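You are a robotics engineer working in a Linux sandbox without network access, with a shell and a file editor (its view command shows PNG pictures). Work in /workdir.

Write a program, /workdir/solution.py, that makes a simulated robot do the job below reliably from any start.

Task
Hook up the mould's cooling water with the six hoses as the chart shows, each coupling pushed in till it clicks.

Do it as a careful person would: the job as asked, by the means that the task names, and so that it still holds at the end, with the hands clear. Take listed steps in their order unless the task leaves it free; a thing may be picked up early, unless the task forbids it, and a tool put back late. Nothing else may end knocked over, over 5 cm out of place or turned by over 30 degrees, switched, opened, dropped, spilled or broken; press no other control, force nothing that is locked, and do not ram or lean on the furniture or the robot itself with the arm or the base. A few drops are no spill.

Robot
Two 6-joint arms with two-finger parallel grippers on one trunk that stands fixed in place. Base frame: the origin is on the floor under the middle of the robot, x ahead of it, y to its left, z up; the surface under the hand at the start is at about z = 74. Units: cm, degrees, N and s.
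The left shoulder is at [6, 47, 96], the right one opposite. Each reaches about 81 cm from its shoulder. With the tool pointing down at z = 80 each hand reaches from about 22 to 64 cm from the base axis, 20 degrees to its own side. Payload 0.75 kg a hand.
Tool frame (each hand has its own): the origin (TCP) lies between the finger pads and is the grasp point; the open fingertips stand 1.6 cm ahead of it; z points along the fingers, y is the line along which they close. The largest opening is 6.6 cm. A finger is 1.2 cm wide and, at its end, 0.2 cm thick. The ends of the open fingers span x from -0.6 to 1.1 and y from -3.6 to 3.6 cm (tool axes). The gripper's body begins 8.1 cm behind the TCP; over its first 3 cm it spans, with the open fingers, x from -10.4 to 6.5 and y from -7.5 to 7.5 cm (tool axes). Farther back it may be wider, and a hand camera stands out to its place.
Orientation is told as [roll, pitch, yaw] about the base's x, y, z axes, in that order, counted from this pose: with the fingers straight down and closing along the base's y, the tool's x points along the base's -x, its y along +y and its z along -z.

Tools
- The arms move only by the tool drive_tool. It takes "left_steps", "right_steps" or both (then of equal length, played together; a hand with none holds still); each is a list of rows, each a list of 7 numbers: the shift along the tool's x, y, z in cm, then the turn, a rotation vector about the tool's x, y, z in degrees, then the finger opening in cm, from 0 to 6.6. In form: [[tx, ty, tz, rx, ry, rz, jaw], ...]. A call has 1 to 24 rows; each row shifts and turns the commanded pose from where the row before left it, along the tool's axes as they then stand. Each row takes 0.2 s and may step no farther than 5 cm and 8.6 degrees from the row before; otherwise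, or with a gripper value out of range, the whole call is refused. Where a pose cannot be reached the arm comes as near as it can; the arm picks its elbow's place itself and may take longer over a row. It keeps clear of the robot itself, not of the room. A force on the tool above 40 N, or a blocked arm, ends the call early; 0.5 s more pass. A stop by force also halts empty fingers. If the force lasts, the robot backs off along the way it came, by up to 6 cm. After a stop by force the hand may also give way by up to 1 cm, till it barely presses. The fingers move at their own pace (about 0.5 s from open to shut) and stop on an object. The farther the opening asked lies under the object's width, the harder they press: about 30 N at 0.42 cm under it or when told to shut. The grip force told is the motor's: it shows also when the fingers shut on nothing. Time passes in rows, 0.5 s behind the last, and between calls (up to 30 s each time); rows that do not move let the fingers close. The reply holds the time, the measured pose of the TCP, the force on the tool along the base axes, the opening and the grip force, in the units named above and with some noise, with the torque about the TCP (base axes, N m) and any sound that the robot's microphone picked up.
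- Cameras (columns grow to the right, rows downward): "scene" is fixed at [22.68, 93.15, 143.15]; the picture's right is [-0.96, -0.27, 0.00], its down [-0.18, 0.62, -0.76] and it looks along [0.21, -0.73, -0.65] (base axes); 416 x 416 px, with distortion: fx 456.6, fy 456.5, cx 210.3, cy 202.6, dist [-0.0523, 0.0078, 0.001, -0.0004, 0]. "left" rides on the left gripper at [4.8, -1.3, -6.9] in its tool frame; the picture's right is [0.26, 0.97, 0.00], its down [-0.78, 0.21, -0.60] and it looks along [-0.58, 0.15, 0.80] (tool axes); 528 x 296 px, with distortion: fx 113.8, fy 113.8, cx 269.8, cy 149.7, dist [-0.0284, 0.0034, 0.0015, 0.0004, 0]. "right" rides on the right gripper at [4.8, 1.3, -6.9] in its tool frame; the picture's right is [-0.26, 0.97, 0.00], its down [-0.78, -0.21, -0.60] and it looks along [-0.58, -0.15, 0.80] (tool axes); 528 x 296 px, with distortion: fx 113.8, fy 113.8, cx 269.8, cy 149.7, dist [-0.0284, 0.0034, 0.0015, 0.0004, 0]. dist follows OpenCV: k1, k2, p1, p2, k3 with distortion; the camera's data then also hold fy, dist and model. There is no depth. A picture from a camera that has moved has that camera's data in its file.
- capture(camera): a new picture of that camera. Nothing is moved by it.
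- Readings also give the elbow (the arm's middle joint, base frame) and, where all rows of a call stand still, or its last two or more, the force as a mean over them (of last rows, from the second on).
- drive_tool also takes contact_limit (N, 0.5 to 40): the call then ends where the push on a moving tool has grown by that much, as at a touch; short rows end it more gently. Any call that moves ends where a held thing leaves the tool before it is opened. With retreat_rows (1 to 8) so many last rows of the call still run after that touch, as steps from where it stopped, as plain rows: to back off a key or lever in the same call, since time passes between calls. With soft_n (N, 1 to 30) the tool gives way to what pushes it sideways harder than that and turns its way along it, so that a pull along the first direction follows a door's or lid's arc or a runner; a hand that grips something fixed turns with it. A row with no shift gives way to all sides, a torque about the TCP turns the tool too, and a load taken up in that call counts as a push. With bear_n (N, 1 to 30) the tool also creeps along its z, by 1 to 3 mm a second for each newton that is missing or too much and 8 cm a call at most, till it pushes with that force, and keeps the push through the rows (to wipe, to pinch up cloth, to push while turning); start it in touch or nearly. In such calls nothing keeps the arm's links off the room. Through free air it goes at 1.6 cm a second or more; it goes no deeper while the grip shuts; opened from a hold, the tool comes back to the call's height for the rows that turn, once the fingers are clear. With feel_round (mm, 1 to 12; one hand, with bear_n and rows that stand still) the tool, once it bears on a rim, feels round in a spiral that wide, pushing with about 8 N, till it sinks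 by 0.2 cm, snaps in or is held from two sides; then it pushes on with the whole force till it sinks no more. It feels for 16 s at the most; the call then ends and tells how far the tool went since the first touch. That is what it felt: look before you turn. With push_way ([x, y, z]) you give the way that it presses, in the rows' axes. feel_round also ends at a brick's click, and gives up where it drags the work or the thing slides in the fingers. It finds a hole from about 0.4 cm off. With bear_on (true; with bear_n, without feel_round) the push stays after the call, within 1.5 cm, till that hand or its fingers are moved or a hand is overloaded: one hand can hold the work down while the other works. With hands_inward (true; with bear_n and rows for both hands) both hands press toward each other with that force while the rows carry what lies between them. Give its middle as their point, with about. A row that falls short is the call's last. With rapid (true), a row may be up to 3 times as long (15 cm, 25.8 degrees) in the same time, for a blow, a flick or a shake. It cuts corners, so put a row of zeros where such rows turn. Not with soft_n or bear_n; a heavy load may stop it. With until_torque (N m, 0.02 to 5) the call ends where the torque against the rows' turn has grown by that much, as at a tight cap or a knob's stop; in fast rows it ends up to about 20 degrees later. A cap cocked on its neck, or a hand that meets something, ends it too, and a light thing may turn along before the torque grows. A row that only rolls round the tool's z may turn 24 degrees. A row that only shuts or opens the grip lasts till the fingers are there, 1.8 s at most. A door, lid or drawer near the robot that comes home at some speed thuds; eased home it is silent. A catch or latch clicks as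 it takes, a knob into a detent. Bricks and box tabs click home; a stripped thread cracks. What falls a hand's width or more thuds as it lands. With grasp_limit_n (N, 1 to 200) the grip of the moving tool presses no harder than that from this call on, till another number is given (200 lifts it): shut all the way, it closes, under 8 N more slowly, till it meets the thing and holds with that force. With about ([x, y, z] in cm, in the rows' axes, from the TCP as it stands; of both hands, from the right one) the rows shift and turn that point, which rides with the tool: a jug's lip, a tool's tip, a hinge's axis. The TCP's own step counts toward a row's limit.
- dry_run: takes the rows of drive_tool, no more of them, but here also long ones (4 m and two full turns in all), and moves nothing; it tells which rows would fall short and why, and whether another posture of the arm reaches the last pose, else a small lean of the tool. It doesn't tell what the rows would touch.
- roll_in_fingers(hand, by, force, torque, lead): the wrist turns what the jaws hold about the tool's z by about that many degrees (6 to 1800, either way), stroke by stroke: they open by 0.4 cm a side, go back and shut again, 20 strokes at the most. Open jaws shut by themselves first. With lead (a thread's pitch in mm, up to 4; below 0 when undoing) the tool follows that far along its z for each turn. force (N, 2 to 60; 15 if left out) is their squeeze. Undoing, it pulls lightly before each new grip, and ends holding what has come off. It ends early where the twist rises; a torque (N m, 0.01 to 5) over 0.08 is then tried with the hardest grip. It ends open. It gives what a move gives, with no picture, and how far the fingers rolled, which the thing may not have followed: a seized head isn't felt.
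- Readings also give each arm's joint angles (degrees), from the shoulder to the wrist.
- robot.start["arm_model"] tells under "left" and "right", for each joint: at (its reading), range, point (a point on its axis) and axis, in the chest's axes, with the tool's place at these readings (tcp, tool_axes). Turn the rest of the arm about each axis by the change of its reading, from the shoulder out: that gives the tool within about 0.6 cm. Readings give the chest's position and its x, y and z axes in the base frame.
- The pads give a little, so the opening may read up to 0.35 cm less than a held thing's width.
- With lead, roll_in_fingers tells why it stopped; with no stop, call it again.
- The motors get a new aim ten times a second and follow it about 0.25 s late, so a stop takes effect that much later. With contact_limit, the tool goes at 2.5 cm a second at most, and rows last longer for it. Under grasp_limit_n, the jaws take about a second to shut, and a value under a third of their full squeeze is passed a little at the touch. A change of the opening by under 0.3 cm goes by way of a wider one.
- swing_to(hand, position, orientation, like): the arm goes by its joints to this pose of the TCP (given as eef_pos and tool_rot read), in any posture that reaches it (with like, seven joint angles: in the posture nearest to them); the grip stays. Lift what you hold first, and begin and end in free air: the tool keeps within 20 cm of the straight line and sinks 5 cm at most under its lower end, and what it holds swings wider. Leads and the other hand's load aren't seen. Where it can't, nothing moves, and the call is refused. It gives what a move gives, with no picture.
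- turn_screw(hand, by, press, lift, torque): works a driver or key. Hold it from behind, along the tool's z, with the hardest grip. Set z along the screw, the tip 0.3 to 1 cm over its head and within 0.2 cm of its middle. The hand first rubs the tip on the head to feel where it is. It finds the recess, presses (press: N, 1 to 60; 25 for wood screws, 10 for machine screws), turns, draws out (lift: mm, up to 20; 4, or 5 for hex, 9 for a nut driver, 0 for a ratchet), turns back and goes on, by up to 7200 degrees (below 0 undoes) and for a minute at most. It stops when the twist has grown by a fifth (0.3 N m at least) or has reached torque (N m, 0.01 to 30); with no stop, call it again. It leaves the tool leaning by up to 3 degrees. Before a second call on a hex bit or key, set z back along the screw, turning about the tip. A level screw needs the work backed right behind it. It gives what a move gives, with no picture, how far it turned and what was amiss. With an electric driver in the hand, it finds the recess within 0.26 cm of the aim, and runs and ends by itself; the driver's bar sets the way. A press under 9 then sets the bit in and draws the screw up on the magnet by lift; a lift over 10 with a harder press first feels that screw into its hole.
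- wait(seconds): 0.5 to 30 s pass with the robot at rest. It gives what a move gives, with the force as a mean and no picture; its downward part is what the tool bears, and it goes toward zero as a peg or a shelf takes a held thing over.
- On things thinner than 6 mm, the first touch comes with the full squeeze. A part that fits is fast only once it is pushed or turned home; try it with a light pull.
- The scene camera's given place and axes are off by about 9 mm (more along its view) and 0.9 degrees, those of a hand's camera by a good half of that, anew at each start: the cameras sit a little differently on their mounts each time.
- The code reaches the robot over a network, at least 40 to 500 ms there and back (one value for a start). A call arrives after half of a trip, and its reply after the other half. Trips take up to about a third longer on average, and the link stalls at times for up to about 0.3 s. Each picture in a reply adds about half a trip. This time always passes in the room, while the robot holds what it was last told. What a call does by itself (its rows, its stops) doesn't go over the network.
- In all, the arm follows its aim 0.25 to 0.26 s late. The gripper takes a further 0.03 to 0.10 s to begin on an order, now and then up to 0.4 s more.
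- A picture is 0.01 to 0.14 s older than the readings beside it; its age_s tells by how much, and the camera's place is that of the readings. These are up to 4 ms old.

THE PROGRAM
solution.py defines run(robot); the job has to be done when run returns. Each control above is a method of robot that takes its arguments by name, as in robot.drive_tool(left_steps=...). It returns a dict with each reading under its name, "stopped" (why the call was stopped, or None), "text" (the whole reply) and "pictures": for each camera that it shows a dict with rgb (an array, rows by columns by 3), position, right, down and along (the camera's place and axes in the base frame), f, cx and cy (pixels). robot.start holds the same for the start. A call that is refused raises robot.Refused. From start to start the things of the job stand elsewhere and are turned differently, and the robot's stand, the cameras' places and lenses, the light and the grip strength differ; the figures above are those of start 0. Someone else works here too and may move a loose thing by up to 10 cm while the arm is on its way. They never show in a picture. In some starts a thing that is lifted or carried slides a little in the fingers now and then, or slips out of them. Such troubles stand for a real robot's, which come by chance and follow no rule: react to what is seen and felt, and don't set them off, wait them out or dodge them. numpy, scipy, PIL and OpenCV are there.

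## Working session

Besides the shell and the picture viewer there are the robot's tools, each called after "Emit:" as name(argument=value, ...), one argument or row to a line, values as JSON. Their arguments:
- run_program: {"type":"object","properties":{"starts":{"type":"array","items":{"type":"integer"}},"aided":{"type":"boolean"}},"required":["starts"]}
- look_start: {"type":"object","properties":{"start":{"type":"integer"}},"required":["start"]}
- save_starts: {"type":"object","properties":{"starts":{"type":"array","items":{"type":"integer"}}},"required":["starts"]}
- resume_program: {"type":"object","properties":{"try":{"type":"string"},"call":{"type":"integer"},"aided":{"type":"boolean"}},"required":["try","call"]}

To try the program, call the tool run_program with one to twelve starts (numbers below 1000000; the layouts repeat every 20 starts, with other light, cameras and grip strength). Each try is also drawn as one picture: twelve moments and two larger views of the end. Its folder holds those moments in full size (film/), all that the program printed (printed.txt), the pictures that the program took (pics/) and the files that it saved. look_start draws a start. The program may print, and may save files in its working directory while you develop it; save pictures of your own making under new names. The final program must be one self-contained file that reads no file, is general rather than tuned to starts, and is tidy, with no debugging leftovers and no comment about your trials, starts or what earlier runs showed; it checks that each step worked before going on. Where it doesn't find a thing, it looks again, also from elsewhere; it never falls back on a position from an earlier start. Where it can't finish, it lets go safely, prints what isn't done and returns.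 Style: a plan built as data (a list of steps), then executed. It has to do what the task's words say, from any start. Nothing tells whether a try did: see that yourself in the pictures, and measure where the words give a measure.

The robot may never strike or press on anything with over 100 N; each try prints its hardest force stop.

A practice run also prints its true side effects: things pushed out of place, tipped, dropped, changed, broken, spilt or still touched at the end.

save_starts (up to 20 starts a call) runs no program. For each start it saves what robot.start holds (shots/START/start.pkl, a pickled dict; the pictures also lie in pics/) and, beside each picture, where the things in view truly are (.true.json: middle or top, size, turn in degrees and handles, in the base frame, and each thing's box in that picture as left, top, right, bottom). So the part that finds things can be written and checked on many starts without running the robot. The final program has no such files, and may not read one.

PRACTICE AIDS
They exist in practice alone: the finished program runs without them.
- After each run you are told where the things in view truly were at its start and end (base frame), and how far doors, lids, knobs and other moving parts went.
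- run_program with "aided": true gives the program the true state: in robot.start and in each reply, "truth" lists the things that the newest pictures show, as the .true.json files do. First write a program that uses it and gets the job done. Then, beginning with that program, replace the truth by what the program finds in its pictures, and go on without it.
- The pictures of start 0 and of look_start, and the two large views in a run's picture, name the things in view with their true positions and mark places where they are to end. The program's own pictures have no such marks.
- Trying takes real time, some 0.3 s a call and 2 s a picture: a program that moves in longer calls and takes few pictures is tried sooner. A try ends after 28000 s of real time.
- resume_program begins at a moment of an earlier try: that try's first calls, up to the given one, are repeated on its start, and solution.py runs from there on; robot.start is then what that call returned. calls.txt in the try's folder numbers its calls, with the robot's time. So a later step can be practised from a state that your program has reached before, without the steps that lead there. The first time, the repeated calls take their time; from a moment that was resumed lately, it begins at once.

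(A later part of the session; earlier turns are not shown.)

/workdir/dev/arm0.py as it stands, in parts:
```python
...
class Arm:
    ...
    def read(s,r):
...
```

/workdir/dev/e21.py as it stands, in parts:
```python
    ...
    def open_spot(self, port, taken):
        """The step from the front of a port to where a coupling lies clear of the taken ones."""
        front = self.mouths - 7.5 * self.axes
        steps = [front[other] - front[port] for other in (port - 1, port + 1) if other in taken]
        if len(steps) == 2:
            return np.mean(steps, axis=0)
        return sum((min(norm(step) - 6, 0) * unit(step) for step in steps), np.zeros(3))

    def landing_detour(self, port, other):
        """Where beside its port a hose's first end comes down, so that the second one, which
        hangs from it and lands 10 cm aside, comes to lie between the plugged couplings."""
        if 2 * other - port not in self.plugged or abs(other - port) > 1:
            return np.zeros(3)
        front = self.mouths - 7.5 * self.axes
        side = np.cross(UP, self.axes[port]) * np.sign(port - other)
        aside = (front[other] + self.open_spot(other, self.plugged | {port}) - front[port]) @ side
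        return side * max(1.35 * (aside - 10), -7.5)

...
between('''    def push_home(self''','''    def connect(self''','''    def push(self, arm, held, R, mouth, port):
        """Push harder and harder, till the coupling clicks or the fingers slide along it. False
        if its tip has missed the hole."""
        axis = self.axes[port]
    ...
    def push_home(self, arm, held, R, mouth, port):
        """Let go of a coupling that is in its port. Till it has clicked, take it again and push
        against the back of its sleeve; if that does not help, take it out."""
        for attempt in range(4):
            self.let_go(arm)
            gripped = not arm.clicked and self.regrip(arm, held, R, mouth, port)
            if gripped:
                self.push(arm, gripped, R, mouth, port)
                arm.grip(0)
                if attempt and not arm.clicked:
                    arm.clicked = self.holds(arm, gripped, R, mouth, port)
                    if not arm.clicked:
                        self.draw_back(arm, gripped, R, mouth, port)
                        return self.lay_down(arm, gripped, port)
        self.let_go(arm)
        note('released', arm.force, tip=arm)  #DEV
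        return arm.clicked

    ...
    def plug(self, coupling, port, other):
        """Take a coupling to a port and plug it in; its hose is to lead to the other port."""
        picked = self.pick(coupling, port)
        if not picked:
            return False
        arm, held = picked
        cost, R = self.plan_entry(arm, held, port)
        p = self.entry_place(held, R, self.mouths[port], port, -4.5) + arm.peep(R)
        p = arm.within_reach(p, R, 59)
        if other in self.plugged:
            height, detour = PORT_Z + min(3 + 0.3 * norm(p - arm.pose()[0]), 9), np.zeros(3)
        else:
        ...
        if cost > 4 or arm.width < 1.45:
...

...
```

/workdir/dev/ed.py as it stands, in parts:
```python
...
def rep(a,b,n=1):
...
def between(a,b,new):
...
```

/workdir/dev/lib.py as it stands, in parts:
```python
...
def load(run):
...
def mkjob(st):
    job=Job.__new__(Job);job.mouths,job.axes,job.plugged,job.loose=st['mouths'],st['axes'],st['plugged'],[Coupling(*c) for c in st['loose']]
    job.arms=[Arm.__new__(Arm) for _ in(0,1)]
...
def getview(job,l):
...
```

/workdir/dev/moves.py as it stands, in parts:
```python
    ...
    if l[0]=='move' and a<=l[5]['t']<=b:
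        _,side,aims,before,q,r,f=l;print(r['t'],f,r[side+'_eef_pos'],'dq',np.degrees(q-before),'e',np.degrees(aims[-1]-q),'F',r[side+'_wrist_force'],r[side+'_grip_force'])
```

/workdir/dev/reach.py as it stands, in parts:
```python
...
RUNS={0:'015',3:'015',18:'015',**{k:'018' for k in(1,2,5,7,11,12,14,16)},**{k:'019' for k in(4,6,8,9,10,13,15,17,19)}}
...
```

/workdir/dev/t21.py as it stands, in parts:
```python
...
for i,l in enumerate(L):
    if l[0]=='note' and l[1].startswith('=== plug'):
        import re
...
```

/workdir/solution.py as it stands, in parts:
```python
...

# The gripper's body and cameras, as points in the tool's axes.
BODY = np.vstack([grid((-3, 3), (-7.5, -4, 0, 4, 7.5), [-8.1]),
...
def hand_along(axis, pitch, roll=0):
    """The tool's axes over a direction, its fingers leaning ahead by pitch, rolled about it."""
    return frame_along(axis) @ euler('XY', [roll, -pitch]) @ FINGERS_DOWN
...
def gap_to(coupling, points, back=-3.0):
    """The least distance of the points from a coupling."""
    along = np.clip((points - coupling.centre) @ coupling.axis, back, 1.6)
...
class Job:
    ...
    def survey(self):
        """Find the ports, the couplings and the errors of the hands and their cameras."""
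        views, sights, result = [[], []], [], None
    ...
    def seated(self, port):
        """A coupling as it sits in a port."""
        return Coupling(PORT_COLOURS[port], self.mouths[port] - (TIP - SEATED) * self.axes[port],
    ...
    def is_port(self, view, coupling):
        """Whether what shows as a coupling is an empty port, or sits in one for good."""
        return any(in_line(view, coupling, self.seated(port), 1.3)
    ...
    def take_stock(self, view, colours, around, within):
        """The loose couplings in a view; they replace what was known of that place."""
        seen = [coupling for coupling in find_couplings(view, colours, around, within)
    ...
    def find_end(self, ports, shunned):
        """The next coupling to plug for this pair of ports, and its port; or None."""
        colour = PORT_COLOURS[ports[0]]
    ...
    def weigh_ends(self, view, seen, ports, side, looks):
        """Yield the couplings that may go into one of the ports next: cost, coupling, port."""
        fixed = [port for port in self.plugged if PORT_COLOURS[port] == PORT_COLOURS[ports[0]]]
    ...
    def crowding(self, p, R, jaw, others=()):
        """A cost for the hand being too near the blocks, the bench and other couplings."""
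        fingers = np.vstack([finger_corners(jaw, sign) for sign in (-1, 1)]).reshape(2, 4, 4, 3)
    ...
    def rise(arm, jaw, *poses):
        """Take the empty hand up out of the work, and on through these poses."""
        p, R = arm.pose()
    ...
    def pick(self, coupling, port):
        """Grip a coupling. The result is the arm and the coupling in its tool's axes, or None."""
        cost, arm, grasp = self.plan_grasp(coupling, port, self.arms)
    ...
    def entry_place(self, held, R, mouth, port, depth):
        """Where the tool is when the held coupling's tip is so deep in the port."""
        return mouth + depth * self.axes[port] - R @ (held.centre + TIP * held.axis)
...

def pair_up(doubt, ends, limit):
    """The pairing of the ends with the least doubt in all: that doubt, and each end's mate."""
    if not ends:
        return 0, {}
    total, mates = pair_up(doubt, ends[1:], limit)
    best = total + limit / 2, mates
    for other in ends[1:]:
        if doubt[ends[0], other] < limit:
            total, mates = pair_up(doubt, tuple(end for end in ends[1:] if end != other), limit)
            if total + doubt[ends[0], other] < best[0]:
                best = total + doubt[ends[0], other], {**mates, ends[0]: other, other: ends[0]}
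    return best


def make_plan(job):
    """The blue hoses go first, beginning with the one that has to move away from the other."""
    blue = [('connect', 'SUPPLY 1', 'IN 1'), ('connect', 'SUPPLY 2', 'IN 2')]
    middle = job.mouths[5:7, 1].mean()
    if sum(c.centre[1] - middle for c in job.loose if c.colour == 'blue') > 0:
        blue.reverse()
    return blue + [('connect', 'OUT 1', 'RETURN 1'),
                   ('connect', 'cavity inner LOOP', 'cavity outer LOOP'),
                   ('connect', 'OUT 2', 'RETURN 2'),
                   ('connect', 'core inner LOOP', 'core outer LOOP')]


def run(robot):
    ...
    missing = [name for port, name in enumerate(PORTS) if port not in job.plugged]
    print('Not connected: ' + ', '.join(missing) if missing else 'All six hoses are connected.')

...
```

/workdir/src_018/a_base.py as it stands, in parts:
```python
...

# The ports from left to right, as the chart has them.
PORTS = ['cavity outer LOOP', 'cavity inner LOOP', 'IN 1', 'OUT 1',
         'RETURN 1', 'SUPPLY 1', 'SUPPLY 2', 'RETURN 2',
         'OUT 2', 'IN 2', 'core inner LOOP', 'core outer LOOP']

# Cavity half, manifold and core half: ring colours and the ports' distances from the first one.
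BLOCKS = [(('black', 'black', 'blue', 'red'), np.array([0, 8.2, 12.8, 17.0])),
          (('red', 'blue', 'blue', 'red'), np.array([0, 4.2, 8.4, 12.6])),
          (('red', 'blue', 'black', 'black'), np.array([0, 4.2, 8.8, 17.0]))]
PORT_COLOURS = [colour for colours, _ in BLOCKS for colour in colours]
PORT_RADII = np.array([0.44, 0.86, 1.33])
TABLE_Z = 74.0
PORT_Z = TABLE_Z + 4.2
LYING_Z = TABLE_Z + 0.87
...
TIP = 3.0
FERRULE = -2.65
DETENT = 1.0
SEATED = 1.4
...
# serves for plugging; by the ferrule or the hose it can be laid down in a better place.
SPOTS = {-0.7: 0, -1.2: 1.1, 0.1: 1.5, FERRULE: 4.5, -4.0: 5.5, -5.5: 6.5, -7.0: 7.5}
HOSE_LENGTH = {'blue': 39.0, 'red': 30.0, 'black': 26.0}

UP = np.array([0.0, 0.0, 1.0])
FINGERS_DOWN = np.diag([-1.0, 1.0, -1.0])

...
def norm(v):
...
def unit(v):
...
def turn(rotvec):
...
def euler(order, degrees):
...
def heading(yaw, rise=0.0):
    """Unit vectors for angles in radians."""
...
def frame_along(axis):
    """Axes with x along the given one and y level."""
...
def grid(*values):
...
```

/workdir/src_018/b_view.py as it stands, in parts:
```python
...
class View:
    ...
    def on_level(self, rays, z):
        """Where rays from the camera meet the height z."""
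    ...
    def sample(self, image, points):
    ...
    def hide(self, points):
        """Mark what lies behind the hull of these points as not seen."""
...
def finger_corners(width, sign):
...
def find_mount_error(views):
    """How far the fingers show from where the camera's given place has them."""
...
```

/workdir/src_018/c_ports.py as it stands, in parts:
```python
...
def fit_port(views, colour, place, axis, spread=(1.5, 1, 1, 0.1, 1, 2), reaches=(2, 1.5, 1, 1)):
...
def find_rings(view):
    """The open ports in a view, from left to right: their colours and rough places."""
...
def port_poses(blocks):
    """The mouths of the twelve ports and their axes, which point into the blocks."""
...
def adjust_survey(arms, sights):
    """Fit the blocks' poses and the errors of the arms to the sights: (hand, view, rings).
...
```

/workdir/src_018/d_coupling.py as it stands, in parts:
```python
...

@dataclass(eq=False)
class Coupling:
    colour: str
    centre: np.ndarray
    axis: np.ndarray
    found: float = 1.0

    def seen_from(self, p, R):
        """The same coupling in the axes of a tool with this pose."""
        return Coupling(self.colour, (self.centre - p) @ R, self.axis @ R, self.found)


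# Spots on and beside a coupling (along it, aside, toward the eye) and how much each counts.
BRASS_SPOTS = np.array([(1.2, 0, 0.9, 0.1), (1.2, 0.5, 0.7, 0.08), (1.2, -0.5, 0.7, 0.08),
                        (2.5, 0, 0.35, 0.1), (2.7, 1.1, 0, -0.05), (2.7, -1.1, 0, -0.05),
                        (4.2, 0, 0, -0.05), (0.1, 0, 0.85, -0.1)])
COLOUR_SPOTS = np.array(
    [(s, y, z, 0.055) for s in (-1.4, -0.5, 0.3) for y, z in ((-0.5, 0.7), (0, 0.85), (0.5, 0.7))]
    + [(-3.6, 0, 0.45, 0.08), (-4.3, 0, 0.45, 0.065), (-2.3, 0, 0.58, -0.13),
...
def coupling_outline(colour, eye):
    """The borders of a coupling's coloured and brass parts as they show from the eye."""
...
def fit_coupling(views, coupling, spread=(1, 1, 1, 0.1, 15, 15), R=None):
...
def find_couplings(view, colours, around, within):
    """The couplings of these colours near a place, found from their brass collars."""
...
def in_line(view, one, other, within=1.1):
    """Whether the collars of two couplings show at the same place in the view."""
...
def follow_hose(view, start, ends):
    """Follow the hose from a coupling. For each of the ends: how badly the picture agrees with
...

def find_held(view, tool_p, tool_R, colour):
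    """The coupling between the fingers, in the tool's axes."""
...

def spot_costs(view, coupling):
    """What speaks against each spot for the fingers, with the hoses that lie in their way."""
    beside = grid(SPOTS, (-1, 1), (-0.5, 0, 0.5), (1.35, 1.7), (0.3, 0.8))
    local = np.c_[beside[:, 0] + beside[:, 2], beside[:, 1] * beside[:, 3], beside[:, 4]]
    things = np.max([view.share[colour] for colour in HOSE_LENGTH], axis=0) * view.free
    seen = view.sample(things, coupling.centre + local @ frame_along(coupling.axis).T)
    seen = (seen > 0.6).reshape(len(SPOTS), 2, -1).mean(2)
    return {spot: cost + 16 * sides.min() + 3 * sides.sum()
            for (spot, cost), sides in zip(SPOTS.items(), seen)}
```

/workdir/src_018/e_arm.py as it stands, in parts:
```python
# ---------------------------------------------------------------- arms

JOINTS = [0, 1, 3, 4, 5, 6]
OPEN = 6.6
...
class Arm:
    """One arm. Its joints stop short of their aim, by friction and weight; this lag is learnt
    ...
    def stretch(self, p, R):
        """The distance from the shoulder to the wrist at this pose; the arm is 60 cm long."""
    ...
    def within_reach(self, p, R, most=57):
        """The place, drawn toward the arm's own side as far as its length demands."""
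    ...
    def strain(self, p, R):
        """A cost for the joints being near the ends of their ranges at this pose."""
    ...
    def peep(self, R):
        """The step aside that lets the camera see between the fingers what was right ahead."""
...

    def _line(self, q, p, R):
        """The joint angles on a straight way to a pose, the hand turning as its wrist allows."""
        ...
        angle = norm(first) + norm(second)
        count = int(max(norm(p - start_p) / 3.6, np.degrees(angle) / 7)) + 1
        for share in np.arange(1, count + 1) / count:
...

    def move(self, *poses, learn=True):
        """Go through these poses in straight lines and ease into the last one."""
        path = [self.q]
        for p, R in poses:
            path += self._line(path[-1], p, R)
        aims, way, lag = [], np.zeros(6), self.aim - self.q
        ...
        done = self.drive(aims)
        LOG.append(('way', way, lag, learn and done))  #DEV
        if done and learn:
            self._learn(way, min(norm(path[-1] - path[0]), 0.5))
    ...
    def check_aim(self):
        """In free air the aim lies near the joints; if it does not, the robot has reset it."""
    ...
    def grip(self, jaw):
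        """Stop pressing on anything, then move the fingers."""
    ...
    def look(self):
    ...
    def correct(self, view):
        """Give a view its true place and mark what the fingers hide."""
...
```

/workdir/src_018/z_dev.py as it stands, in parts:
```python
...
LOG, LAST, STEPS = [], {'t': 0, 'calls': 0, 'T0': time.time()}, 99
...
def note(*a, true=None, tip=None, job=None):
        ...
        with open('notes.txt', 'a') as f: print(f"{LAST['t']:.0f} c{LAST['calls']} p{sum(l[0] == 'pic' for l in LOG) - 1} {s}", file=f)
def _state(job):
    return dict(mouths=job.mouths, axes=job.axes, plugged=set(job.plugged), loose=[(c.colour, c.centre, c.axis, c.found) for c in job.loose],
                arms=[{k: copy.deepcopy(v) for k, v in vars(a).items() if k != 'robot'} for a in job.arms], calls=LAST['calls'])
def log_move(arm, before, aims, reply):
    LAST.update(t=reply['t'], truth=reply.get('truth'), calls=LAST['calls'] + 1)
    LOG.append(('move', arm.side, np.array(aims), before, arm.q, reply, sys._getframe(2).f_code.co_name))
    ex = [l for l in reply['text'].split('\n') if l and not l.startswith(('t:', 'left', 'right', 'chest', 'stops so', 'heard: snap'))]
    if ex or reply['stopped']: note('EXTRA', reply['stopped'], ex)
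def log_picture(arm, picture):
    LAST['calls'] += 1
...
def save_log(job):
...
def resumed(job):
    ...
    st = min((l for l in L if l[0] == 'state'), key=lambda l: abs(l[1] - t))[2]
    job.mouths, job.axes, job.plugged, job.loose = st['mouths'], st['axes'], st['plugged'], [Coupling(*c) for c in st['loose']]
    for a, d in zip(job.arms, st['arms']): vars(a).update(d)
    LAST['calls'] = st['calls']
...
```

```bash
cd /workdir/dev && cat > e30.py <<'E'
from ed import *
rep("""PORT_COLOURS = [colour""","""BLOCK_RIMS = (2.5, 3.2, 2.5)
PORT_COLOURS = [colour""")
rep("""# The ports from left to right, as the chart has them.
""","""# The ports from left to right, and the blue, red and black hose of each half, as on the chart.
""")
rep("""'core inner LOOP', 'core outer LOOP']

""","""'core inner LOOP', 'core outer LOOP']
CHART = [[('SUPPLY 1', 'IN 1'), ('RETURN 1', 'OUT 1'), ('cavity inner LOOP', 'cavity outer LOOP')],
         [('SUPPLY 2', 'IN 2'), ('RETURN 2', 'OUT 2'), ('core inner LOOP', 'core outer LOOP')]]

""")
rep("""HOSE_LENGTH = {'blue': 39.0, 'red': 30.0, 'black': 26.0}
""","""HOSE_LENGTH = {'blue': 39.0, 'red': 30.0, 'black': 26.0}
# Where a hose's second end comes to lie once the first is plugged: before that port, and aside.
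LANDING = {'blue': (7.0, 13.0), 'red': (5.0, 8.7), 'black': (4.0, 8.0)}
""")
between("@dataclass(eq=False)\nclass Coupling","    def seen_from",'''@dataclass(eq=False)
class Coupling:
    """mate is the coupling at the other end of its hose; side is 1 if that hose curls round to
    its left, -1 if to its right; port is the one it sits in."""
    colour: str
    centre: np.ndarray
    axis: np.ndarray
    found: float = 1.0
    mate: object = None
    side: int = 1
    port: object = None

    def twisted(self):
        """Whether its hose is known not to lie as a flat U."""
        return bool(self.mate) and self.side * np.cross(self.axis,
                                                        self.mate.centre - self.centre)[2] < 4

''')
rep('''def find_held(view''','''def pair_up(doubt, ends, limit):
    """The pairing of the ends with the least doubt in all: that doubt, and each end's mate."""
    if not ends:
        return 0, {}
    total, mates = pair_up(doubt, ends[1:], limit)
    best = total + limit / 2, mates
    for other in ends[1:]:
        if doubt[ends[0], other] < limit:
            total, mates = pair_up(doubt, tuple(end for end in ends[1:] if end != other), limit)
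            if total + doubt[ends[0], other] < best[0]:
                best = total + doubt[ends[0], other], {**mates, ends[0]: other, other: ends[0]}
    return best


def find_mates(view, ends, limit):
    """Tell couplings of one colour which of them share a hose."""
    links = np.array([follow_hose(view, end, ends) for end in ends])
    centres = np.array([end.centre for end in ends])
    by_distance = 15 + 0.5 * abs(norm(centres - centres[:, None]) - 9) + 0.03 * links[..., 0]
    doubt = np.min([links[..., 0], links[..., 0].T, by_distance], axis=0)
    note('doubt', ends, doubt, links[..., 1])  #DEV
    for index, mate in pair_up(doubt, tuple(range(len(ends))), limit)[1].items():
        ends[index].mate, ends[index].side = ends[mate], -1 if links[index, mate, 1] > 0 else 1


def find_held(view''')
between("def spot_costs","\n\n# ---------------------------------------------------------------- arms" if 0 else None,'''def spot_costs(view, coupling):
    """What speaks against each spot for the fingers: hoses that lie beside it or cross over it."""
    def covered(colours, *spread):
        points = grid(SPOTS, (-1, 1), *spread)
        local = np.c_[points[:, 0] + points[:, 2], points[:, 1] * points[:, 3], points[:, 4]]
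        things = np.max([view.share[colour] for colour in colours], axis=0) * view.free
        seen = view.sample(things, coupling.centre + local @ frame_along(coupling.axis).T)
        return (seen > 0.6).reshape(len(SPOTS), 2, -1).mean(2)

    beside = covered(HOSE_LENGTH, (-0.5, 0, 0.5), (1.35, 1.7), (0.3, 0.8))
    over = covered({'blue', 'red'} - {coupling.colour}, np.arange(-0.8, 1.7, 0.4), (0.2, 0.8), [0.8])
    costs = 16 * beside.min(1) + 3 * beside.sum(1) + 6 * over.sum(1)
    return {spot: SPOTS[spot] + cost for spot, cost in zip(SPOTS, costs)}


''')
# arm
rep("def _line(self, q, p, R):","def _line(self, q, p, R, stride):")
rep("norm(p - start_p) / 3.6,","norm(p - start_p) / stride,")
rep('''    def move(self, *poses, learn=True):
        """Go through these poses in straight lines and ease into the last one."""''','''    def move(self, *poses, touch=False):
        """Go through these poses in straight lines and ease into the last one; slowly, and without
        learning from it, where the hand may touch something."""''')
rep("path += self._line(path[-1], p, R)","path += self._line(path[-1], p, R, 0.6 if touch else 3.6)")
rep("LOG.append(('way', way, lag, learn and done))","LOG.append(('way', way, lag, done and not touch))")
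rep("if done and learn:","if done and not touch:")
E
python3 e30.py; tail -c 300 ../src/d_coupling.py; head -c 200 ../src/e_arm.py; tail -c 200 ../src/e_arm.py
cat > ../src/f_job.py <<'E'
# ---------------------------------------------------------------- planning

# The gripper's body and cameras, as points in the tool's axes.
BODY = np.vstack([grid((-3, 3), (-7.5, -4, 0, 4, 7.5), [-8.1]),
                  grid((-10.4, -7), (-2.5, 2.5), [-8.1]),
                  grid([6.5], (-3, 0, 3), [-8.1]), grid([4.8], (-3, 0, 3), [-6.4])])
BETWEEN_FINGERS = grid((-0.8, 1.2), [0], (-1, -2, -3, -4))
GRASP_JAW = 2.5
PITCHES = (-20, -5, 5, 10, 15, 20, 25, 30, 35)
ROLLS = (-28, -20, -12, -6, 0, 6, 12, 20, 28)


def ports_of(names):
    return tuple(PORTS.index(name) for name in names)


def cheapest(options):
    return min(options, key=lambda option: option[0])


def hand_along(axis, pitch, roll=0):
    """The tool's axes over a direction, its fingers leaning ahead by pitch, rolled about it."""
    return frame_along(axis) @ euler('XY', [roll, -pitch]) @ FINGERS_DOWN


def hand_for(held, axis, roll=0):
    """The tool's axes that point a held coupling along a direction."""
    side = unit(np.cross(np.cross(held.axis, [0, 1, 0]), held.axis))
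    return frame_along(axis) @ euler('x', roll) @ [held.axis, side, np.cross(held.axis, side)]


def overreach(arm, p, R):
    return 0.05 * max(arm.stretch(p, R) - 55, 0) ** 2 + 10 * max(arm.stretch(p, R) - 59, 0)


def gap_to(coupling, points, back=-3.0):
    """The least distance of the points from a coupling."""
    along = np.clip((points - coupling.centre) @ coupling.axis, back, 1.6)
    return norm(points - coupling.centre - np.outer(along, coupling.axis)).min() - 0.9


def grasp_place(coupling, R, spot, under):
    """Where the tool takes a coupling, the lower finger's tip so far under its axis."""
    tips = np.vstack([finger_corners(GRASP_JAW, sign)[:4] for sign in (-1, 1)])
    up = frame_along(coupling.axis)[:, 2]
    below = -((tips - [0.3, 0, 0]) @ R.T @ up).min()
    depth = (below - under) / -(R[:, 2] @ up)
    return coupling.centre + spot * coupling.axis - R @ [0.3, 0, depth]


def grasp_pose(coupling, pitch, roll=0, spot=SLEEVE):
    """The fingers go deeper where they are rolled, or where they take a thin or raised part."""
    R = hand_along(coupling.axis, pitch, roll)
    raised = np.clip((coupling.centre + spot * coupling.axis)[2] - LYING_Z - 0.3, 0, 0.3)
    under = 0.75 + max(raised, 0.3 * (spot <= FERRULE)) + 0.012 * abs(roll)
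    return grasp_place(coupling, R, spot, under), R


class Bench:
    """What is known of the blocks and the couplings, and where there is room among them."""

    def __init__(self, blocks):
        self.mouths, self.axes = port_poses(blocks)
        self.middle = self.mouths[4:8, 1].mean()
        self.lanes = [self._lane(mouth, axis) for mouth, axis in zip(self.mouths, self.axes)]
        self.loose = []
        self.begun, self.plugged = set(), set()

    def _lane(self, mouth, axis):
        """The way into a port: along its axis, or aslant past a block that stands out beside it."""
        ways = [euler('z', angle) @ axis for angle in sorted(range(-21, 22, 3), key=abs)]
        return max(ways, key=lambda way: min(
            self.block_gap(mouth - np.outer(np.arange(3, 9, 0.3), way)), 1.7))

    def seated(self, port):
        """A coupling as it sits in a port."""
        return Coupling(PORT_COLOURS[port], self.mouths[port] - (TIP - SEATED) * self.axes[port],
                        self.axes[port], port=port)

    def half_plugged(self, colour):
        """The ports that hold one end of a hose of this colour whose other end is loose."""
        taken = [self.plugged & set(ports_of(hose)) for half in CHART for hose in half]
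        return [port for ports in taken for port in ports
                if len(ports) == 1 and PORT_COLOURS[port] == colour]

    def is_port(self, view, coupling):
        """Whether what shows as a coupling is an empty port, or sits in one for good."""
        return any(in_line(view, coupling, self.seated(port), 1.3)
                   and (port in self.plugged or coupling.axis @ self.axes[port] < 0.8)
                   and (coupling.colour == PORT_COLOURS[port] or coupling.found < 0.5)
                   for port in range(len(PORTS)))

    def take_stock(self, view, around, within):
        """The loose couplings in a view; they replace what was known of that place."""
        seen = [coupling for coupling in find_couplings(view, HOSE_LENGTH, around, within)
                if not self.is_port(view, coupling)]
        self.loose = seen + [old for old in self.loose
                             if norm(old.centre[:2] - around[:2]) > 0.6 * within
                             and all(norm(old.centre - new.centre) > 3 for new in seen)]
        return seen

    def block_gap(self, points):
        """The least distance of the points from the blocks and from the core's guide pins."""
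        gaps = []
        for first, (_, offsets), rim in zip((0, 4, 8), BLOCKS, BLOCK_RIMS):
            x, y, z = ((points - self.mouths[first]) @ frame_along(self.axes[first])).T
            aside = np.maximum(y, -y - offsets[-1]) - rim
            gaps.append(np.max([-x, x - 13, aside, z - 3.8], axis=0))
        gaps.append(np.max([1 - x, x - 12, aside + 1, z - 7], axis=0))
        return np.min(gaps)

    def crowding(self, p, R, jaw, others=()):
        """A cost for the hand being too near the blocks, the bench and other couplings."""
        fingers = np.vstack([finger_corners(jaw, sign) for sign in (-1, 1)]).reshape(2, 4, 4, 3)
        fingers = np.linspace(fingers[:, :-1], fingers[:, 1:], 4).reshape(-1, 3)
        points = p + np.vstack([BODY, fingers, BETWEEN_FINGERS]) @ R.T
        gap = min(points[:len(BODY), 2].min() - TABLE_Z - 1.5, self.block_gap(points),
                  np.maximum(points[:, 0] - 18, points[:, 2] - 85).min())
        return (12 * max(0.4 - gap, 0)
                + sum(8 * max(0.1 - gap_to(seated, points, -2), 0)
                      + 5 * max(-0.3 - gap_to(seated, points, -8), 0)
                      for seated in map(self.seated, self.plugged))
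                + sum(0.5 * max(-gap_to(other, points), 0) for other in others))

    def entry_place(self, held, R, mouth, port, depth):
        """Where the tool is when the held coupling's tip is so deep in the port."""
        aslant = min(depth + 0.4, 0) * (self.lanes[port] - self.axes[port])
        return mouth + depth * self.axes[port] + aslant - R @ (held.centre + TIP * held.axis)

    def plan_entry(self, arm, held, port):
        """The cost of plugging a coupling so held into the port, and the tool's axes for it."""
        options, best = [], (np.inf,)
        for roll in range(-42, 43, 6):
            R = hand_for(held, unit(3 * self.axes[port] + self.lanes[port]), roll)
            home, before = (self.entry_place(held, R, self.mouths[port], port, depth)
                            for depth in (SEATED, -0.3))
            options.append(((roll / 25) ** 2 + overreach(arm, home, R), home, before, R))
        for cost, home, before, R in sorted(options, key=lambda option: option[0]):
            if cost < best[0]:
                cost += max(self.crowding(home, R, 2.2), self.crowding(before, R, 1.7))
                best = cheapest([best, (cost, R)])
        return best

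    def entry_costs(self, arms, port):
        """The cost of plugging into a port, for each arm and each pitch of its fingers."""
        coupling = self.seated(port)
        return {(arm, pitch): self.plan_entry(arm, coupling.seen_from(*grasp_pose(coupling, pitch)),
                                              port)[0] for arm in arms for pitch in PITCHES}

    def plan_grasp(self, coupling, uses, spots=SPOTS):
        """The best way to take a coupling: cost, arm, and pitch, roll and spot. uses tells what
        each arm and pitch will cost later on."""
        others = [c for c in self.loose if 1.2 < norm(c.centre - coupling.centre) < 12]
        options, best = [], (np.inf,)
        for (arm, pitch), use in uses.items():
            ease = ((pitch - 14) / 20) ** 2 + 0.003 * norm(coupling.centre - arm.pose()[0])
            options += [(ease + abs(roll) / 40 + (roll / 20) ** 2 + spots[spot]
                         + (use if spot > FERRULE else (roll / 15) ** 2), arm, (pitch, roll, spot))
                        for roll in ROLLS for spot in spots]
        for cost, arm, grasp in sorted(options, key=lambda option: option[0]):
            if cost < best[0]:
                p, R = grasp_pose(coupling, *grasp)
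                cost += overreach(arm, p, R)
                cost += self.crowding(p, R, GRASP_JAW, others) if cost < best[0] else 0
                cost += arm.strain(p, R) if cost < best[0] else 0
                best = cheapest([best, (cost, arm, grasp)])
        return best

    def front(self, ports):
        """The middle of the loop that a hose between these ports makes."""
        return np.mean([self.mouths[port] - 10 * self.axes[port] for port in ports], axis=0)

    def in_the_way(self, place, ports, margin=3):
        """Whether a coupling at this place hinders the hose between these ports."""
        axes = frame_along(unit(self.axes[list(ports)].sum(0)))
        left, right = (place - self.mouths[sorted(ports)]) @ axes
        depth = HOSE_LENGTH[PORT_COLOURS[ports[0]]] / 2 + 3
        return max(left[1], -right[1], -(left[0] + right[0]) / 2 - depth) < margin

    def free_place(self, arm, coupling, ports, goal):
        """Where to lay a hose, near the goal but out of the way of the one for these ports: the
        cost and the place for this end of it."""
        others = [c for c in self.loose if c is not coupling and c is not coupling.mate]
        others += map(self.seated, self.plugged)
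        R, options = hand_along(heading(0), 15), []
        for x, aside in grid(np.arange(24 + HOSE_LENGTH[coupling.colour] / 2, 58, 3),
                             np.arange(-48, 49, 2)):
            ends = [x, self.middle + aside, LYING_Z] + np.outer((0, 1), (-3, 10 * coupling.side, 0))
            legs = (ends[:, None] + np.outer((3, 0, -3), heading(0))).reshape(-1, 3)
            cost = (overreach(arm, ends[0], R) + 0.08 * norm(ends.mean(0) - goal)
                    + sum(max(3.5 - gap_to(other, legs, -12), 0) for other in others)
                    + 3 * max(4 - self.block_gap(legs), 0)
                    + 3 * max(abs(ends[1, 1] - self.middle) - 50, 0)
                    + 12 * any(ports and self.in_the_way(end, ports, 5) for end in ends))
            options.append((cost, ends[0]))
        return cheapest(options)

    def room(self, port, other, taken):
        """How much room there will be to grip a hose's second end, for the other port, once the
        first is in this one and the taken ports are plugged."""
        before, aside = LANDING[PORT_COLOURS[port]]
        end = self.mouths[port] + frame_along(self.axes[port]) @ [-before,
                                                                  aside * np.sign(port - other), 0]
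        beside = [abs(np.cross(self.axes[near], end - self.mouths[near])[2]) for near in taken]
        return min(beside + [5]) + 0.6 * min((self.mouths[other] - end) @ self.axes[other] - 3.2, 0)

    def open_spot(self, port, taken):
        """The step from the front of a port to where a coupling lies clear of the taken ones."""
        front = self.mouths - 7.5 * self.axes
        steps = [front[other] - front[port] for other in (port - 1, port + 1) if other in taken]
        if len(steps) == 2:
            return np.mean(steps, axis=0)
        return sum((min(norm(step) - 6, 0) * unit(step) for step in steps), np.zeros(3))

    def landing_detour(self, port, other):
        """Where beside its port a hose's first end comes down, so that the second one, which
        hangs from it, comes to lie clear of the plugged couplings."""
        if not {other - 1, other + 1} & self.plugged:
            return np.zeros(3)
        front = self.mouths - 7.5 * self.axes
        side = np.cross(UP, self.axes[port]) * np.sign(port - other)
        aside = (front[other] + self.open_spot(other, self.plugged | {port}) - front[port]) @ side
        return (side * np.clip(1.35 * (aside - LANDING[PORT_COLOURS[port]][1] - 1), -7.5, 5)
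                + 2 * self.axes[port])


# ---------------------------------------------------------------- the job

TRIES = 7
TOO_COSTLY = 4.5
# Poses of the left hand (x, y, z, pitch) from which the hoses and the ports show; mirrored for
# the right one. Each further list is used only if the ports have not all been found.
SURVEYS = [[(35, 38, 100, 4), (31, 12, 100, 4), (40, 6, 93, 36), (45, 12, 89, 50),
            (44, 26, 90, 46)],
           [(40, 34, 92, 40), (48, 20, 90, 48), (36, 16, 91, 45), (48, 2, 90, 48)],
           [(48, 40, 90, 48), (34, 28, 93, 40), (42, 18, 88, 54), (38, 0, 91, 45)]]


def rise(arm, jaw, *poses):
    """Take the empty hand up out of the work, and on through these poses."""
    p, R = arm.pose()
    if p[2] < 86:
        back = p - 3 * R[:, 2]
        arm.move((back, R), (np.r_[back[:2], max(back[2], 88)], R))
    arm.jaw = jaw
    if arm.move(*poses) and poses[-1][0][2] > 90:
        arm.check_aim()


def park(arm):
    p = np.array([28, 47 * arm.sign, 105])
    if norm(arm.pose()[0] - p) > 4:
        rise(arm, OPEN, (p, hand_along(heading(0), 0)))


def let_go(arm):
    if arm.jaw < GRASP_JAW:
        arm.grip(arm.jaw)
        arm.grip(GRASP_JAW)


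def carry(arm, held, height, goal_p, goal_R, detour):
    """Lift a coupling, nose up so that its hose does not lever it in the fingers, and bring it to
    a pose, coming down beside that by the detour. If its hose catches, put it back."""
    p, R = arm.pose()
    back = p + 3 * unit(UP - R[:, 2]) - 1.5 * unit((R @ held.axis) * [1, 1, 0])
    nose_up = euler('y', -min(1.5 * (height - PORT_Z), 28))
    high = [(arm.within_reach(np.r_[place[:2], max(height, back[2] + 3)], axes @ nose_up),
             axes @ nose_up) for place, axes in ((back, R), (goal_p + detour, goal_R))]
    low = [detour + 6 * UP] * int(detour.any()) + [2.2 * UP, 0 * UP]
    if arm.move((back, R), *high, *[(goal_p + step, goal_R) for step in low]):
        return True
    if arm.width > 0.5:
        arm.move((np.r_[back[:2], min(arm.pose()[0][2], 88)], R), (back, R))
    let_go(arm)
    return False


class Insertion:
    """Plugs in the coupling that an arm holds in front of its port."""

    # Forces with which it is pushed, each with a wiggle to the left and up.
    PUSHES = [(7, 0, 0), (14, 0, 0), (19, 0, 0), (23, 0, 0), (25, 0, 0.25), (26, 0, -0.2),
              (26, 0.2, 0), (27, -0.2, 0)]

    def __init__(self, bench, arm, held, port):
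        self.bench, self.arm, self.held, self.port = bench, arm, held, port
        self.mouth, self.axis = bench.mouths[port], bench.axes[port]
        self.R = arm.pose()[1]

    def place(self, depth):
        return self.bench.entry_place(self.held, self.R, self.mouth, self.port, depth)

    def tip(self):
        """Where the coupling's tip is: its depth in the port, to the left and up."""
        p, R = self.arm.pose()
        tip = p + R @ (self.held.centre + TIP * self.held.axis)
        return (tip - self.mouth) @ frame_along(self.axis)

    def sight(self):
        """Measure the coupling and the port's mouth in one picture. Tell whether each was found."""
        view, (p, R) = self.arm.look(), self.arm.pose()
        held = find_held(view, p, R, self.held.colour)
        centre, axes = p + R @ held.centre, frame_along(R @ held.axis)
        body = Coupling(held.colour, centre, axes[:, 0])  #DEV
        note('held', held.centre, np.degrees(np.arcsin(held.axis[1:])), held.found, body, true=body)  #DEV
        if held.found < 0.45:
            return False, False
        self.held = held
        view.hide(centre + coupling_outline('red', (view.p - centre) @ axes)[0] @ axes.T)
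        due = self.bench.mouths[self.port]
        fits = [fit_port([view], held.colour, self.mouth + frame_along(self.axis) @ shift,
                         self.axis, (2, 1, 1, 0.1, 0.5, 0.5))
                for shift in grid([0], (0, -0.5, 0.5), (0, -0.5, 0.5))]
        place, found = max(fits, key=lambda fit: fit[1])
        # Its size, the block's face and its height each tell how far along its ray the port is.
        ray = place - view.p
        places = [place, view.on_level(ray, PORT_Z),
                  view.p + ray * ((due - view.p) @ self.axis) / (ray @ self.axis)]
        note('port', np.array(places)[:, 2] - PORT_Z, found, np.mean(places, 0))  #DEV
        if found > 0.5:
            self.mouth = np.mean(places, axis=0)
        return True, found > 0.5

    def aim(self, most):
        """Bring the coupling right before the port and measure both there. False if they do not
        show, or if plugging it as it is held would cost more than the most."""
        if self.arm.width < 1.45 or not self.sight()[0]:
            return False
        cost, self.R = self.bench.plan_entry(self.arm, self.held, self.port)
        note('entry', cost, most)  #DEV
        if cost > most:
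            return False
        p = self.place(-2.8) + self.arm.peep(self.R)
        self.arm.move((p - self.bench.lanes[self.port], self.R), (p, self.R))
        return all(self.sight())

    def lead_in(self):
        """Lead the tip into the port's mouth."""
        for depth in (-1.6, -1.1, -0.8, -0.55, -0.35):
            self.arm.move((self.place(depth), self.R))
            note('lead', self.tip(), self.arm.force, tip=self.arm)  #DEV
            if depth > -1 and norm(self.tip()[1:]) < 0.07:
                break
        for depth in (-0.2, 0.5):
            self.arm.move((self.place(depth), self.R), touch=True)
            note('enter', self.tip(), self.arm.force, tip=self.arm)  #DEV

    def press(self, force, left=0, up=0):
        """Push along the port's axis, a little up against the wrist's giving way."""
        level = turn(np.cross(self.R @ self.held.axis, self.axis)) @ self.R
        self.R = turn(np.radians(0.03 * force) * np.cross(self.axis, UP)) @ level
        wiggle = frame_along(self.axis) @ [0, left, up + 0.005 * force]
        done = self.arm.press(self.place(self.tip()[0] + 0.2) + wiggle, self.R, force * self.axis)
        note('push', force, self.tip(), self.arm.force, self.arm.clicked, tip=self.arm)  #DEV
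        return done

    def push(self):
        """Push harder and harder, till the coupling clicks or the fingers slide along it. False
        if its tip has missed the hole."""
        arm = self.arm
        slid = 1.85 if arm.width > 1.4 else 2.8
        for force, left, up in self.PUSHES:
            done = self.press(force, left, up)
            if arm.clicked:
                self.press(0.7 * force)
                return True
            least = np.interp(force, (7, 14, 19, 23), (-0.3, 0.25, 0.5, 0.6))
            if not done or not least < self.tip()[0] < slid or norm(arm.force) > 35:
                break
        return self.tip()[0] > 0.6

    def regrip(self):
        """Grip the coupling that hangs in the port behind its sleeve."""
        arm = self.arm
        hanging = Coupling(self.held.colour, self.mouth - (TIP - DETENT) * self.axis,
                           unit(self.axis + 0.04 * UP))
        arm.move((grasp_place(hanging, self.R, FERRULE - 1, 0.75), self.R), touch=True)
        seen = fit_coupling([arm.look()], hanging, (0.3, 0.2, 0.1, 0.1, 2, 2))
        note('hanging', hanging, seen, true=seen)  #DEV
        if seen.found < 0.45:
            return False
        p = grasp_place(seen, self.R, FERRULE, 1.2)
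        arm.move((p - 0.5 * self.axis, self.R))
        arm.move((p, self.R), touch=True)
        arm.grip(0)
        note('regrip', arm.force, arm.pose()[0] - p, tip=arm)  #DEV
        self.held = seen.seen_from(*arm.pose())
        return arm.width > 0.7

    def holds(self):
        """Whether the coupling stays in the port under a light pull."""
        depth = self.tip()[0]
        for pull in (0.5, 1.2):
            self.arm.press(self.place(depth - pull), self.R, -6 * pull * self.axis)
        note('PULL', self.tip()[0] - depth, self.arm.force, tip=self.arm)  #DEV
        return self.arm.width > 0.7 and self.tip()[0] > depth - 0.9

    def push_home(self):
        """Let go of the coupling in the port. Till it has clicked, take it again and push against
        the back of its sleeve; if that does not help, take it out."""
        arm = self.arm
        self.bench.begun.add(self.port)
        for attempt in range(4):
            let_go(arm)
            if not arm.clicked and self.regrip():
                self.push()
                arm.grip(0)
                if attempt and not arm.clicked:
                    arm.clicked = self.holds()
                    if not arm.clicked:
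                        self.draw_back()
                        return self.give_up()
        let_go(arm)
        note('released', arm.force, tip=arm)  #DEV
        return arm.clicked

    def draw_back(self):
        self.bench.begun.discard(self.port)
        self.arm.move((self.place(-1), self.R),
                      (self.place(-4.5) + self.arm.peep(self.R), self.R), touch=True)

    def give_up(self):
        """Lay the coupling down in front of the port."""
        arm, (p, R) = self.arm, self.arm.pose()
        if arm.width > 0.5:
            low = min((p + R @ (self.held.centre + s * self.held.axis))[2] for s in (-1, 1))
            drop = np.clip(low - LYING_Z - 0.7, 0, p[2] - TABLE_Z - 2.4)
            p = arm.within_reach(p + self.bench.open_spot(self.port, self.bench.plugged)
                                 - 2 * self.axis, R)
            arm.move((p, R), (p - drop * UP, R), touch=True)
        arm.grip(GRASP_JAW)
        return False

    def run(self, most):
        """True once it has clicked; each new try aims a little differently."""
        for nudge in ([0, 0, 0.03], [-0.2, 0, 0.14], [-0.1, 0, -0.12]):
            if not self.aim(most):
                break
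            self.mouth = self.mouth + frame_along(self.axis) @ nudge
            self.arm.clicked = False
            self.lead_in()
            if self.push():
                return self.push_home()
            self.draw_back()
        return self.give_up()


class Job:
    def __init__(self, robot):
        self.arms = [Arm(robot, 'left'), Arm(robot, 'right')]
        self.bench = None

    def take_turn(self, arm):
        for other in self.arms:
            if other is not arm:
                park(other)

    # ---- looking

    def survey(self):
        """Find the ports, the couplings and the errors of the hands and their cameras."""
        views, sights, result = [[], []], [], None
        for poses in SURVEYS:
            for hand, arm in enumerate(self.arms):
                self.take_turn(arm)
                for x, y, z, pitch in poses:
                    arm.move((np.array([x, y * arm.sign, z]), hand_along(heading(0), pitch)))
                    views[hand].append(arm.look())
                arm.mount_error = find_mount_error(views[hand])
                sights += [(hand, arm.correct(view), find_rings(view))
                           for view, pose in zip(views[hand][-len(poses):], poses) if pose[3] > 20]
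            result = adjust_survey(self.arms, sights)
            if result:
                break
        if not result:
            return False
        self.bench = Bench(result[0])
        for arm, offset, own in zip(self.arms, result[1], views):
            arm.offset = offset
            note('hand', arm.mount_error, np.degrees(offset))  #DEV
            for view in map(arm.correct, own[:2]):
                self.bench.take_stock(view, view.p + [17, 0, 0], 26)
        note('blocks', result[0] * [1, 1, 57.3])  #DEV
        return True

    def look_from(self, p, R):
        """A picture from about this pose, taken with the nearer hand."""
        arm = min(self.arms, key=lambda arm: norm(p[:2] - arm.shoulder[:2])
                  + 0.2 * norm(p[:2] - arm.pose()[0][:2]))
        self.take_turn(arm)
        rise(arm, OPEN, (arm.within_reach(p, R), R))
        return arm.look()

    def look_over(self, place, limit):
        """The loose couplings around a place, paired where the doubt stays under the limit."""
        view = self.look_from(np.array([np.clip(place[0] - 10, 27, 52), place[1], 100]),
                              hand_along(heading(0), 2))
        seen = self.bench.take_stock(view, place, 22)
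        for colour in {coupling.colour for coupling in seen}:
            find_mates(view, [c for c in seen if c.colour == colour]
                       + list(map(self.bench.seated, self.bench.half_plugged(colour))), limit)
        return seen

    def look_closely(self, arm, coupling, within):
        """Find a coupling again in a new picture. The result is that, and the coupling or None."""
        view = arm.look()
        seen = find_couplings(view, [coupling.colour],
                              view.on_level(coupling.centre - view.p, LYING_Z), 8)
        refitted = [c for c in [fit_coupling([view], coupling)] if c.found > 0.45]

        def change(new):
            return (norm(np.cross(new.centre - coupling.centre, unit(new.centre - view.p)))
                    + 3 * norm((new.axis - coupling.axis)[:2]))

        def alike(couplings):
            return [c for c in couplings if change(c) < within and not self.bench.is_port(view, c)]
        return view, min(alike(seen) or alike(refitted), key=change, default=None)

    def find_end(self, ports, shunned):
        """The next coupling to plug for this pair of ports, and its port; or None."""
        bench, front = self.bench, self.bench.front(ports)
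        known = sorted((c.centre for c in bench.loose if c.colour == PORT_COLOURS[ports[0]]),
                       key=lambda centre: norm(centre - front))
        places = [front]
        if known and not bench.plugged & set(ports):
            places = [np.mean([c for c in known[:2] if norm(c - known[0]) < 25], axis=0) - [3, 0, 0]]
        places += [places[0] + shift for shift in ([0, 7, 0], [0, -7, 0], [8, 0, 0])]
        side = np.sign(front[1] - bench.middle)
        places += [np.array([46, bench.middle + y * side, 0]) for y in (45, 25, 5, -15, -35, -50)]
        for looks, place in enumerate(places):
            seen = self.look_over(place, 14 + 4 * min(looks, 3))
            choices = [(cost + 1.5 * sum(norm(c.centre - at) < 1.5 for at in shunned), c, port)
                       for cost, c, port in self.weigh_ends(seen, ports, looks)]
            note('choices', [(round(k, 1), c, port) for k, c, port in choices])  #DEV
            if choices:
                return cheapest(choices)[1:]
        return None

    def weigh_ends(self, seen, ports, looks):
        """Yield the couplings that may go into one of the ports next: cost, coupling, port."""
        bench = self.bench
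        free = [port for port in ports if port not in bench.plugged]
        for coupling in (c for c in seen if c.colour == PORT_COLOURS[ports[0]]):
            mate, distance = coupling.mate, norm(coupling.centre - bench.front(ports))
            begun = [port for port in free if self.hangs_in(coupling, port)]
            if begun:
                yield -99, coupling, begun[0]
            elif mate and mate.port is not None:
                if mate.port in ports:
                    yield 0, coupling, free[0]
            elif len(free) == 1:
                if not mate and looks > 1 and distance < 0.7 * HOSE_LENGTH[coupling.colour]:
                    yield distance, coupling, free[0]
            elif mate:
                port = max(ports) if coupling.side > 0 else min(ports)
                grasp = min(bench.plan_grasp(coupling, self.uses(port))[0], 6)
                yield (0.15 * (distance + norm(mate.centre - bench.front(ports))) + grasp / 2
                       - bench.room(port, sum(ports) - port, bench.plugged)
                       + 0.4 * (port != ports[0]) + 3 * (1 - coupling.found)), coupling, port
            elif looks > 1:
                yield 30 + 0.3 * distance, coupling, ports[0]

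    def hangs_in(self, coupling, port):
        """Whether a coupling is one that was left in this port."""
        off = (coupling.centre - self.bench.seated(port).centre) * [1, 1, 0.6]
        return port in self.bench.begun and norm(off) < 1.6

    # ---- handling

    def uses(self, port):
        """What each arm and pitch costs at a port, beyond the least there is."""
        costs = self.bench.entry_costs(self.arms, port)
        return {key: min(cost - min(costs.values()), TOO_COSTLY + 0.5)
                for key, cost in costs.items()}

    def pick(self, coupling, uses):
        """Grip a coupling. The result is the arm and the coupling in its tool's axes, or None."""
        bench = self.bench
        cost, arm, grasp = bench.plan_grasp(coupling, uses)
        note('grasp', cost, arm.side, *grasp)  #DEV
        self.take_turn(arm)
        level = Coupling(coupling.colour, coupling.centre, unit(coupling.axis * [1, 1, 0.3]))
        p, R = grasp_pose(level, *grasp[:2])
        p = p + [0, 0, 7] - 2 * level.axis
        while bench.crowding(p - UP, R, 5) > 0:
            p = p + UP
        p = arm.within_reach(p, R, 58.5)
        rise(arm, 4.5, (np.r_[p[:2], max(p[2] + 1, 89)], R), (p, R))
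        view, coupling = self.look_closely(arm, coupling, 3.5)
        note('hover', coupling, true=coupling)  #DEV
        if coupling is None:
            return None
        cost, _, grasp = bench.plan_grasp(
            coupling, {key: use for key, use in uses.items() if arm in key},
            spot_costs(view, coupling))
        note('grasp', cost, *grasp[:2], 'spot', grasp[2])  #DEV
        p, R = grasp_pose(coupling, *grasp)
        if bench.crowding(p, R, GRASP_JAW) > 10:
            return None
        away = unit(UP - R[:, 2])
        arm.jaw = GRASP_JAW
        arm.move((p + 4.5 * away, R), (p + 2.6 * away, R))
        _, coupling = self.look_closely(arm, coupling, 1.5)
        note('near', coupling, true=coupling)  #DEV
        if coupling is None:
            return None
        if abs(coupling.axis[2]) < 0.1:
            coupling.axis = unit(coupling.axis * [1, 1, 0])
        p, R = grasp_pose(coupling, *grasp)
        arm.move((p + 1.7 * away, R))
        if abs((arm.pose()[0] - p - 1.7 * away) @ R[:, 1]) > 0.2:
            arm.move((p + 1.4 * away, R))
        arm.move((p, R), touch=True)
        note('down', (arm.pose()[0] - p) @ frame_along(coupling.axis), arm.force)  #DEV
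        if not arm.grip(0):
            arm.grip(0)
        note('width', arm.width, arm.force, LOG[-1][5][arm.side + '_grip_force'] if LOG[-1][0] == 'move' else '')  #DEV
        if not 0.5 < arm.width < 2.0:
            arm.grip(GRASP_JAW)
            return None
        return arm, coupling.seen_from(*arm.pose())

    def lay_out(self, coupling, ports, goal):
        """Lift a hose by one end and lay it down near the goal, clear of these ports."""
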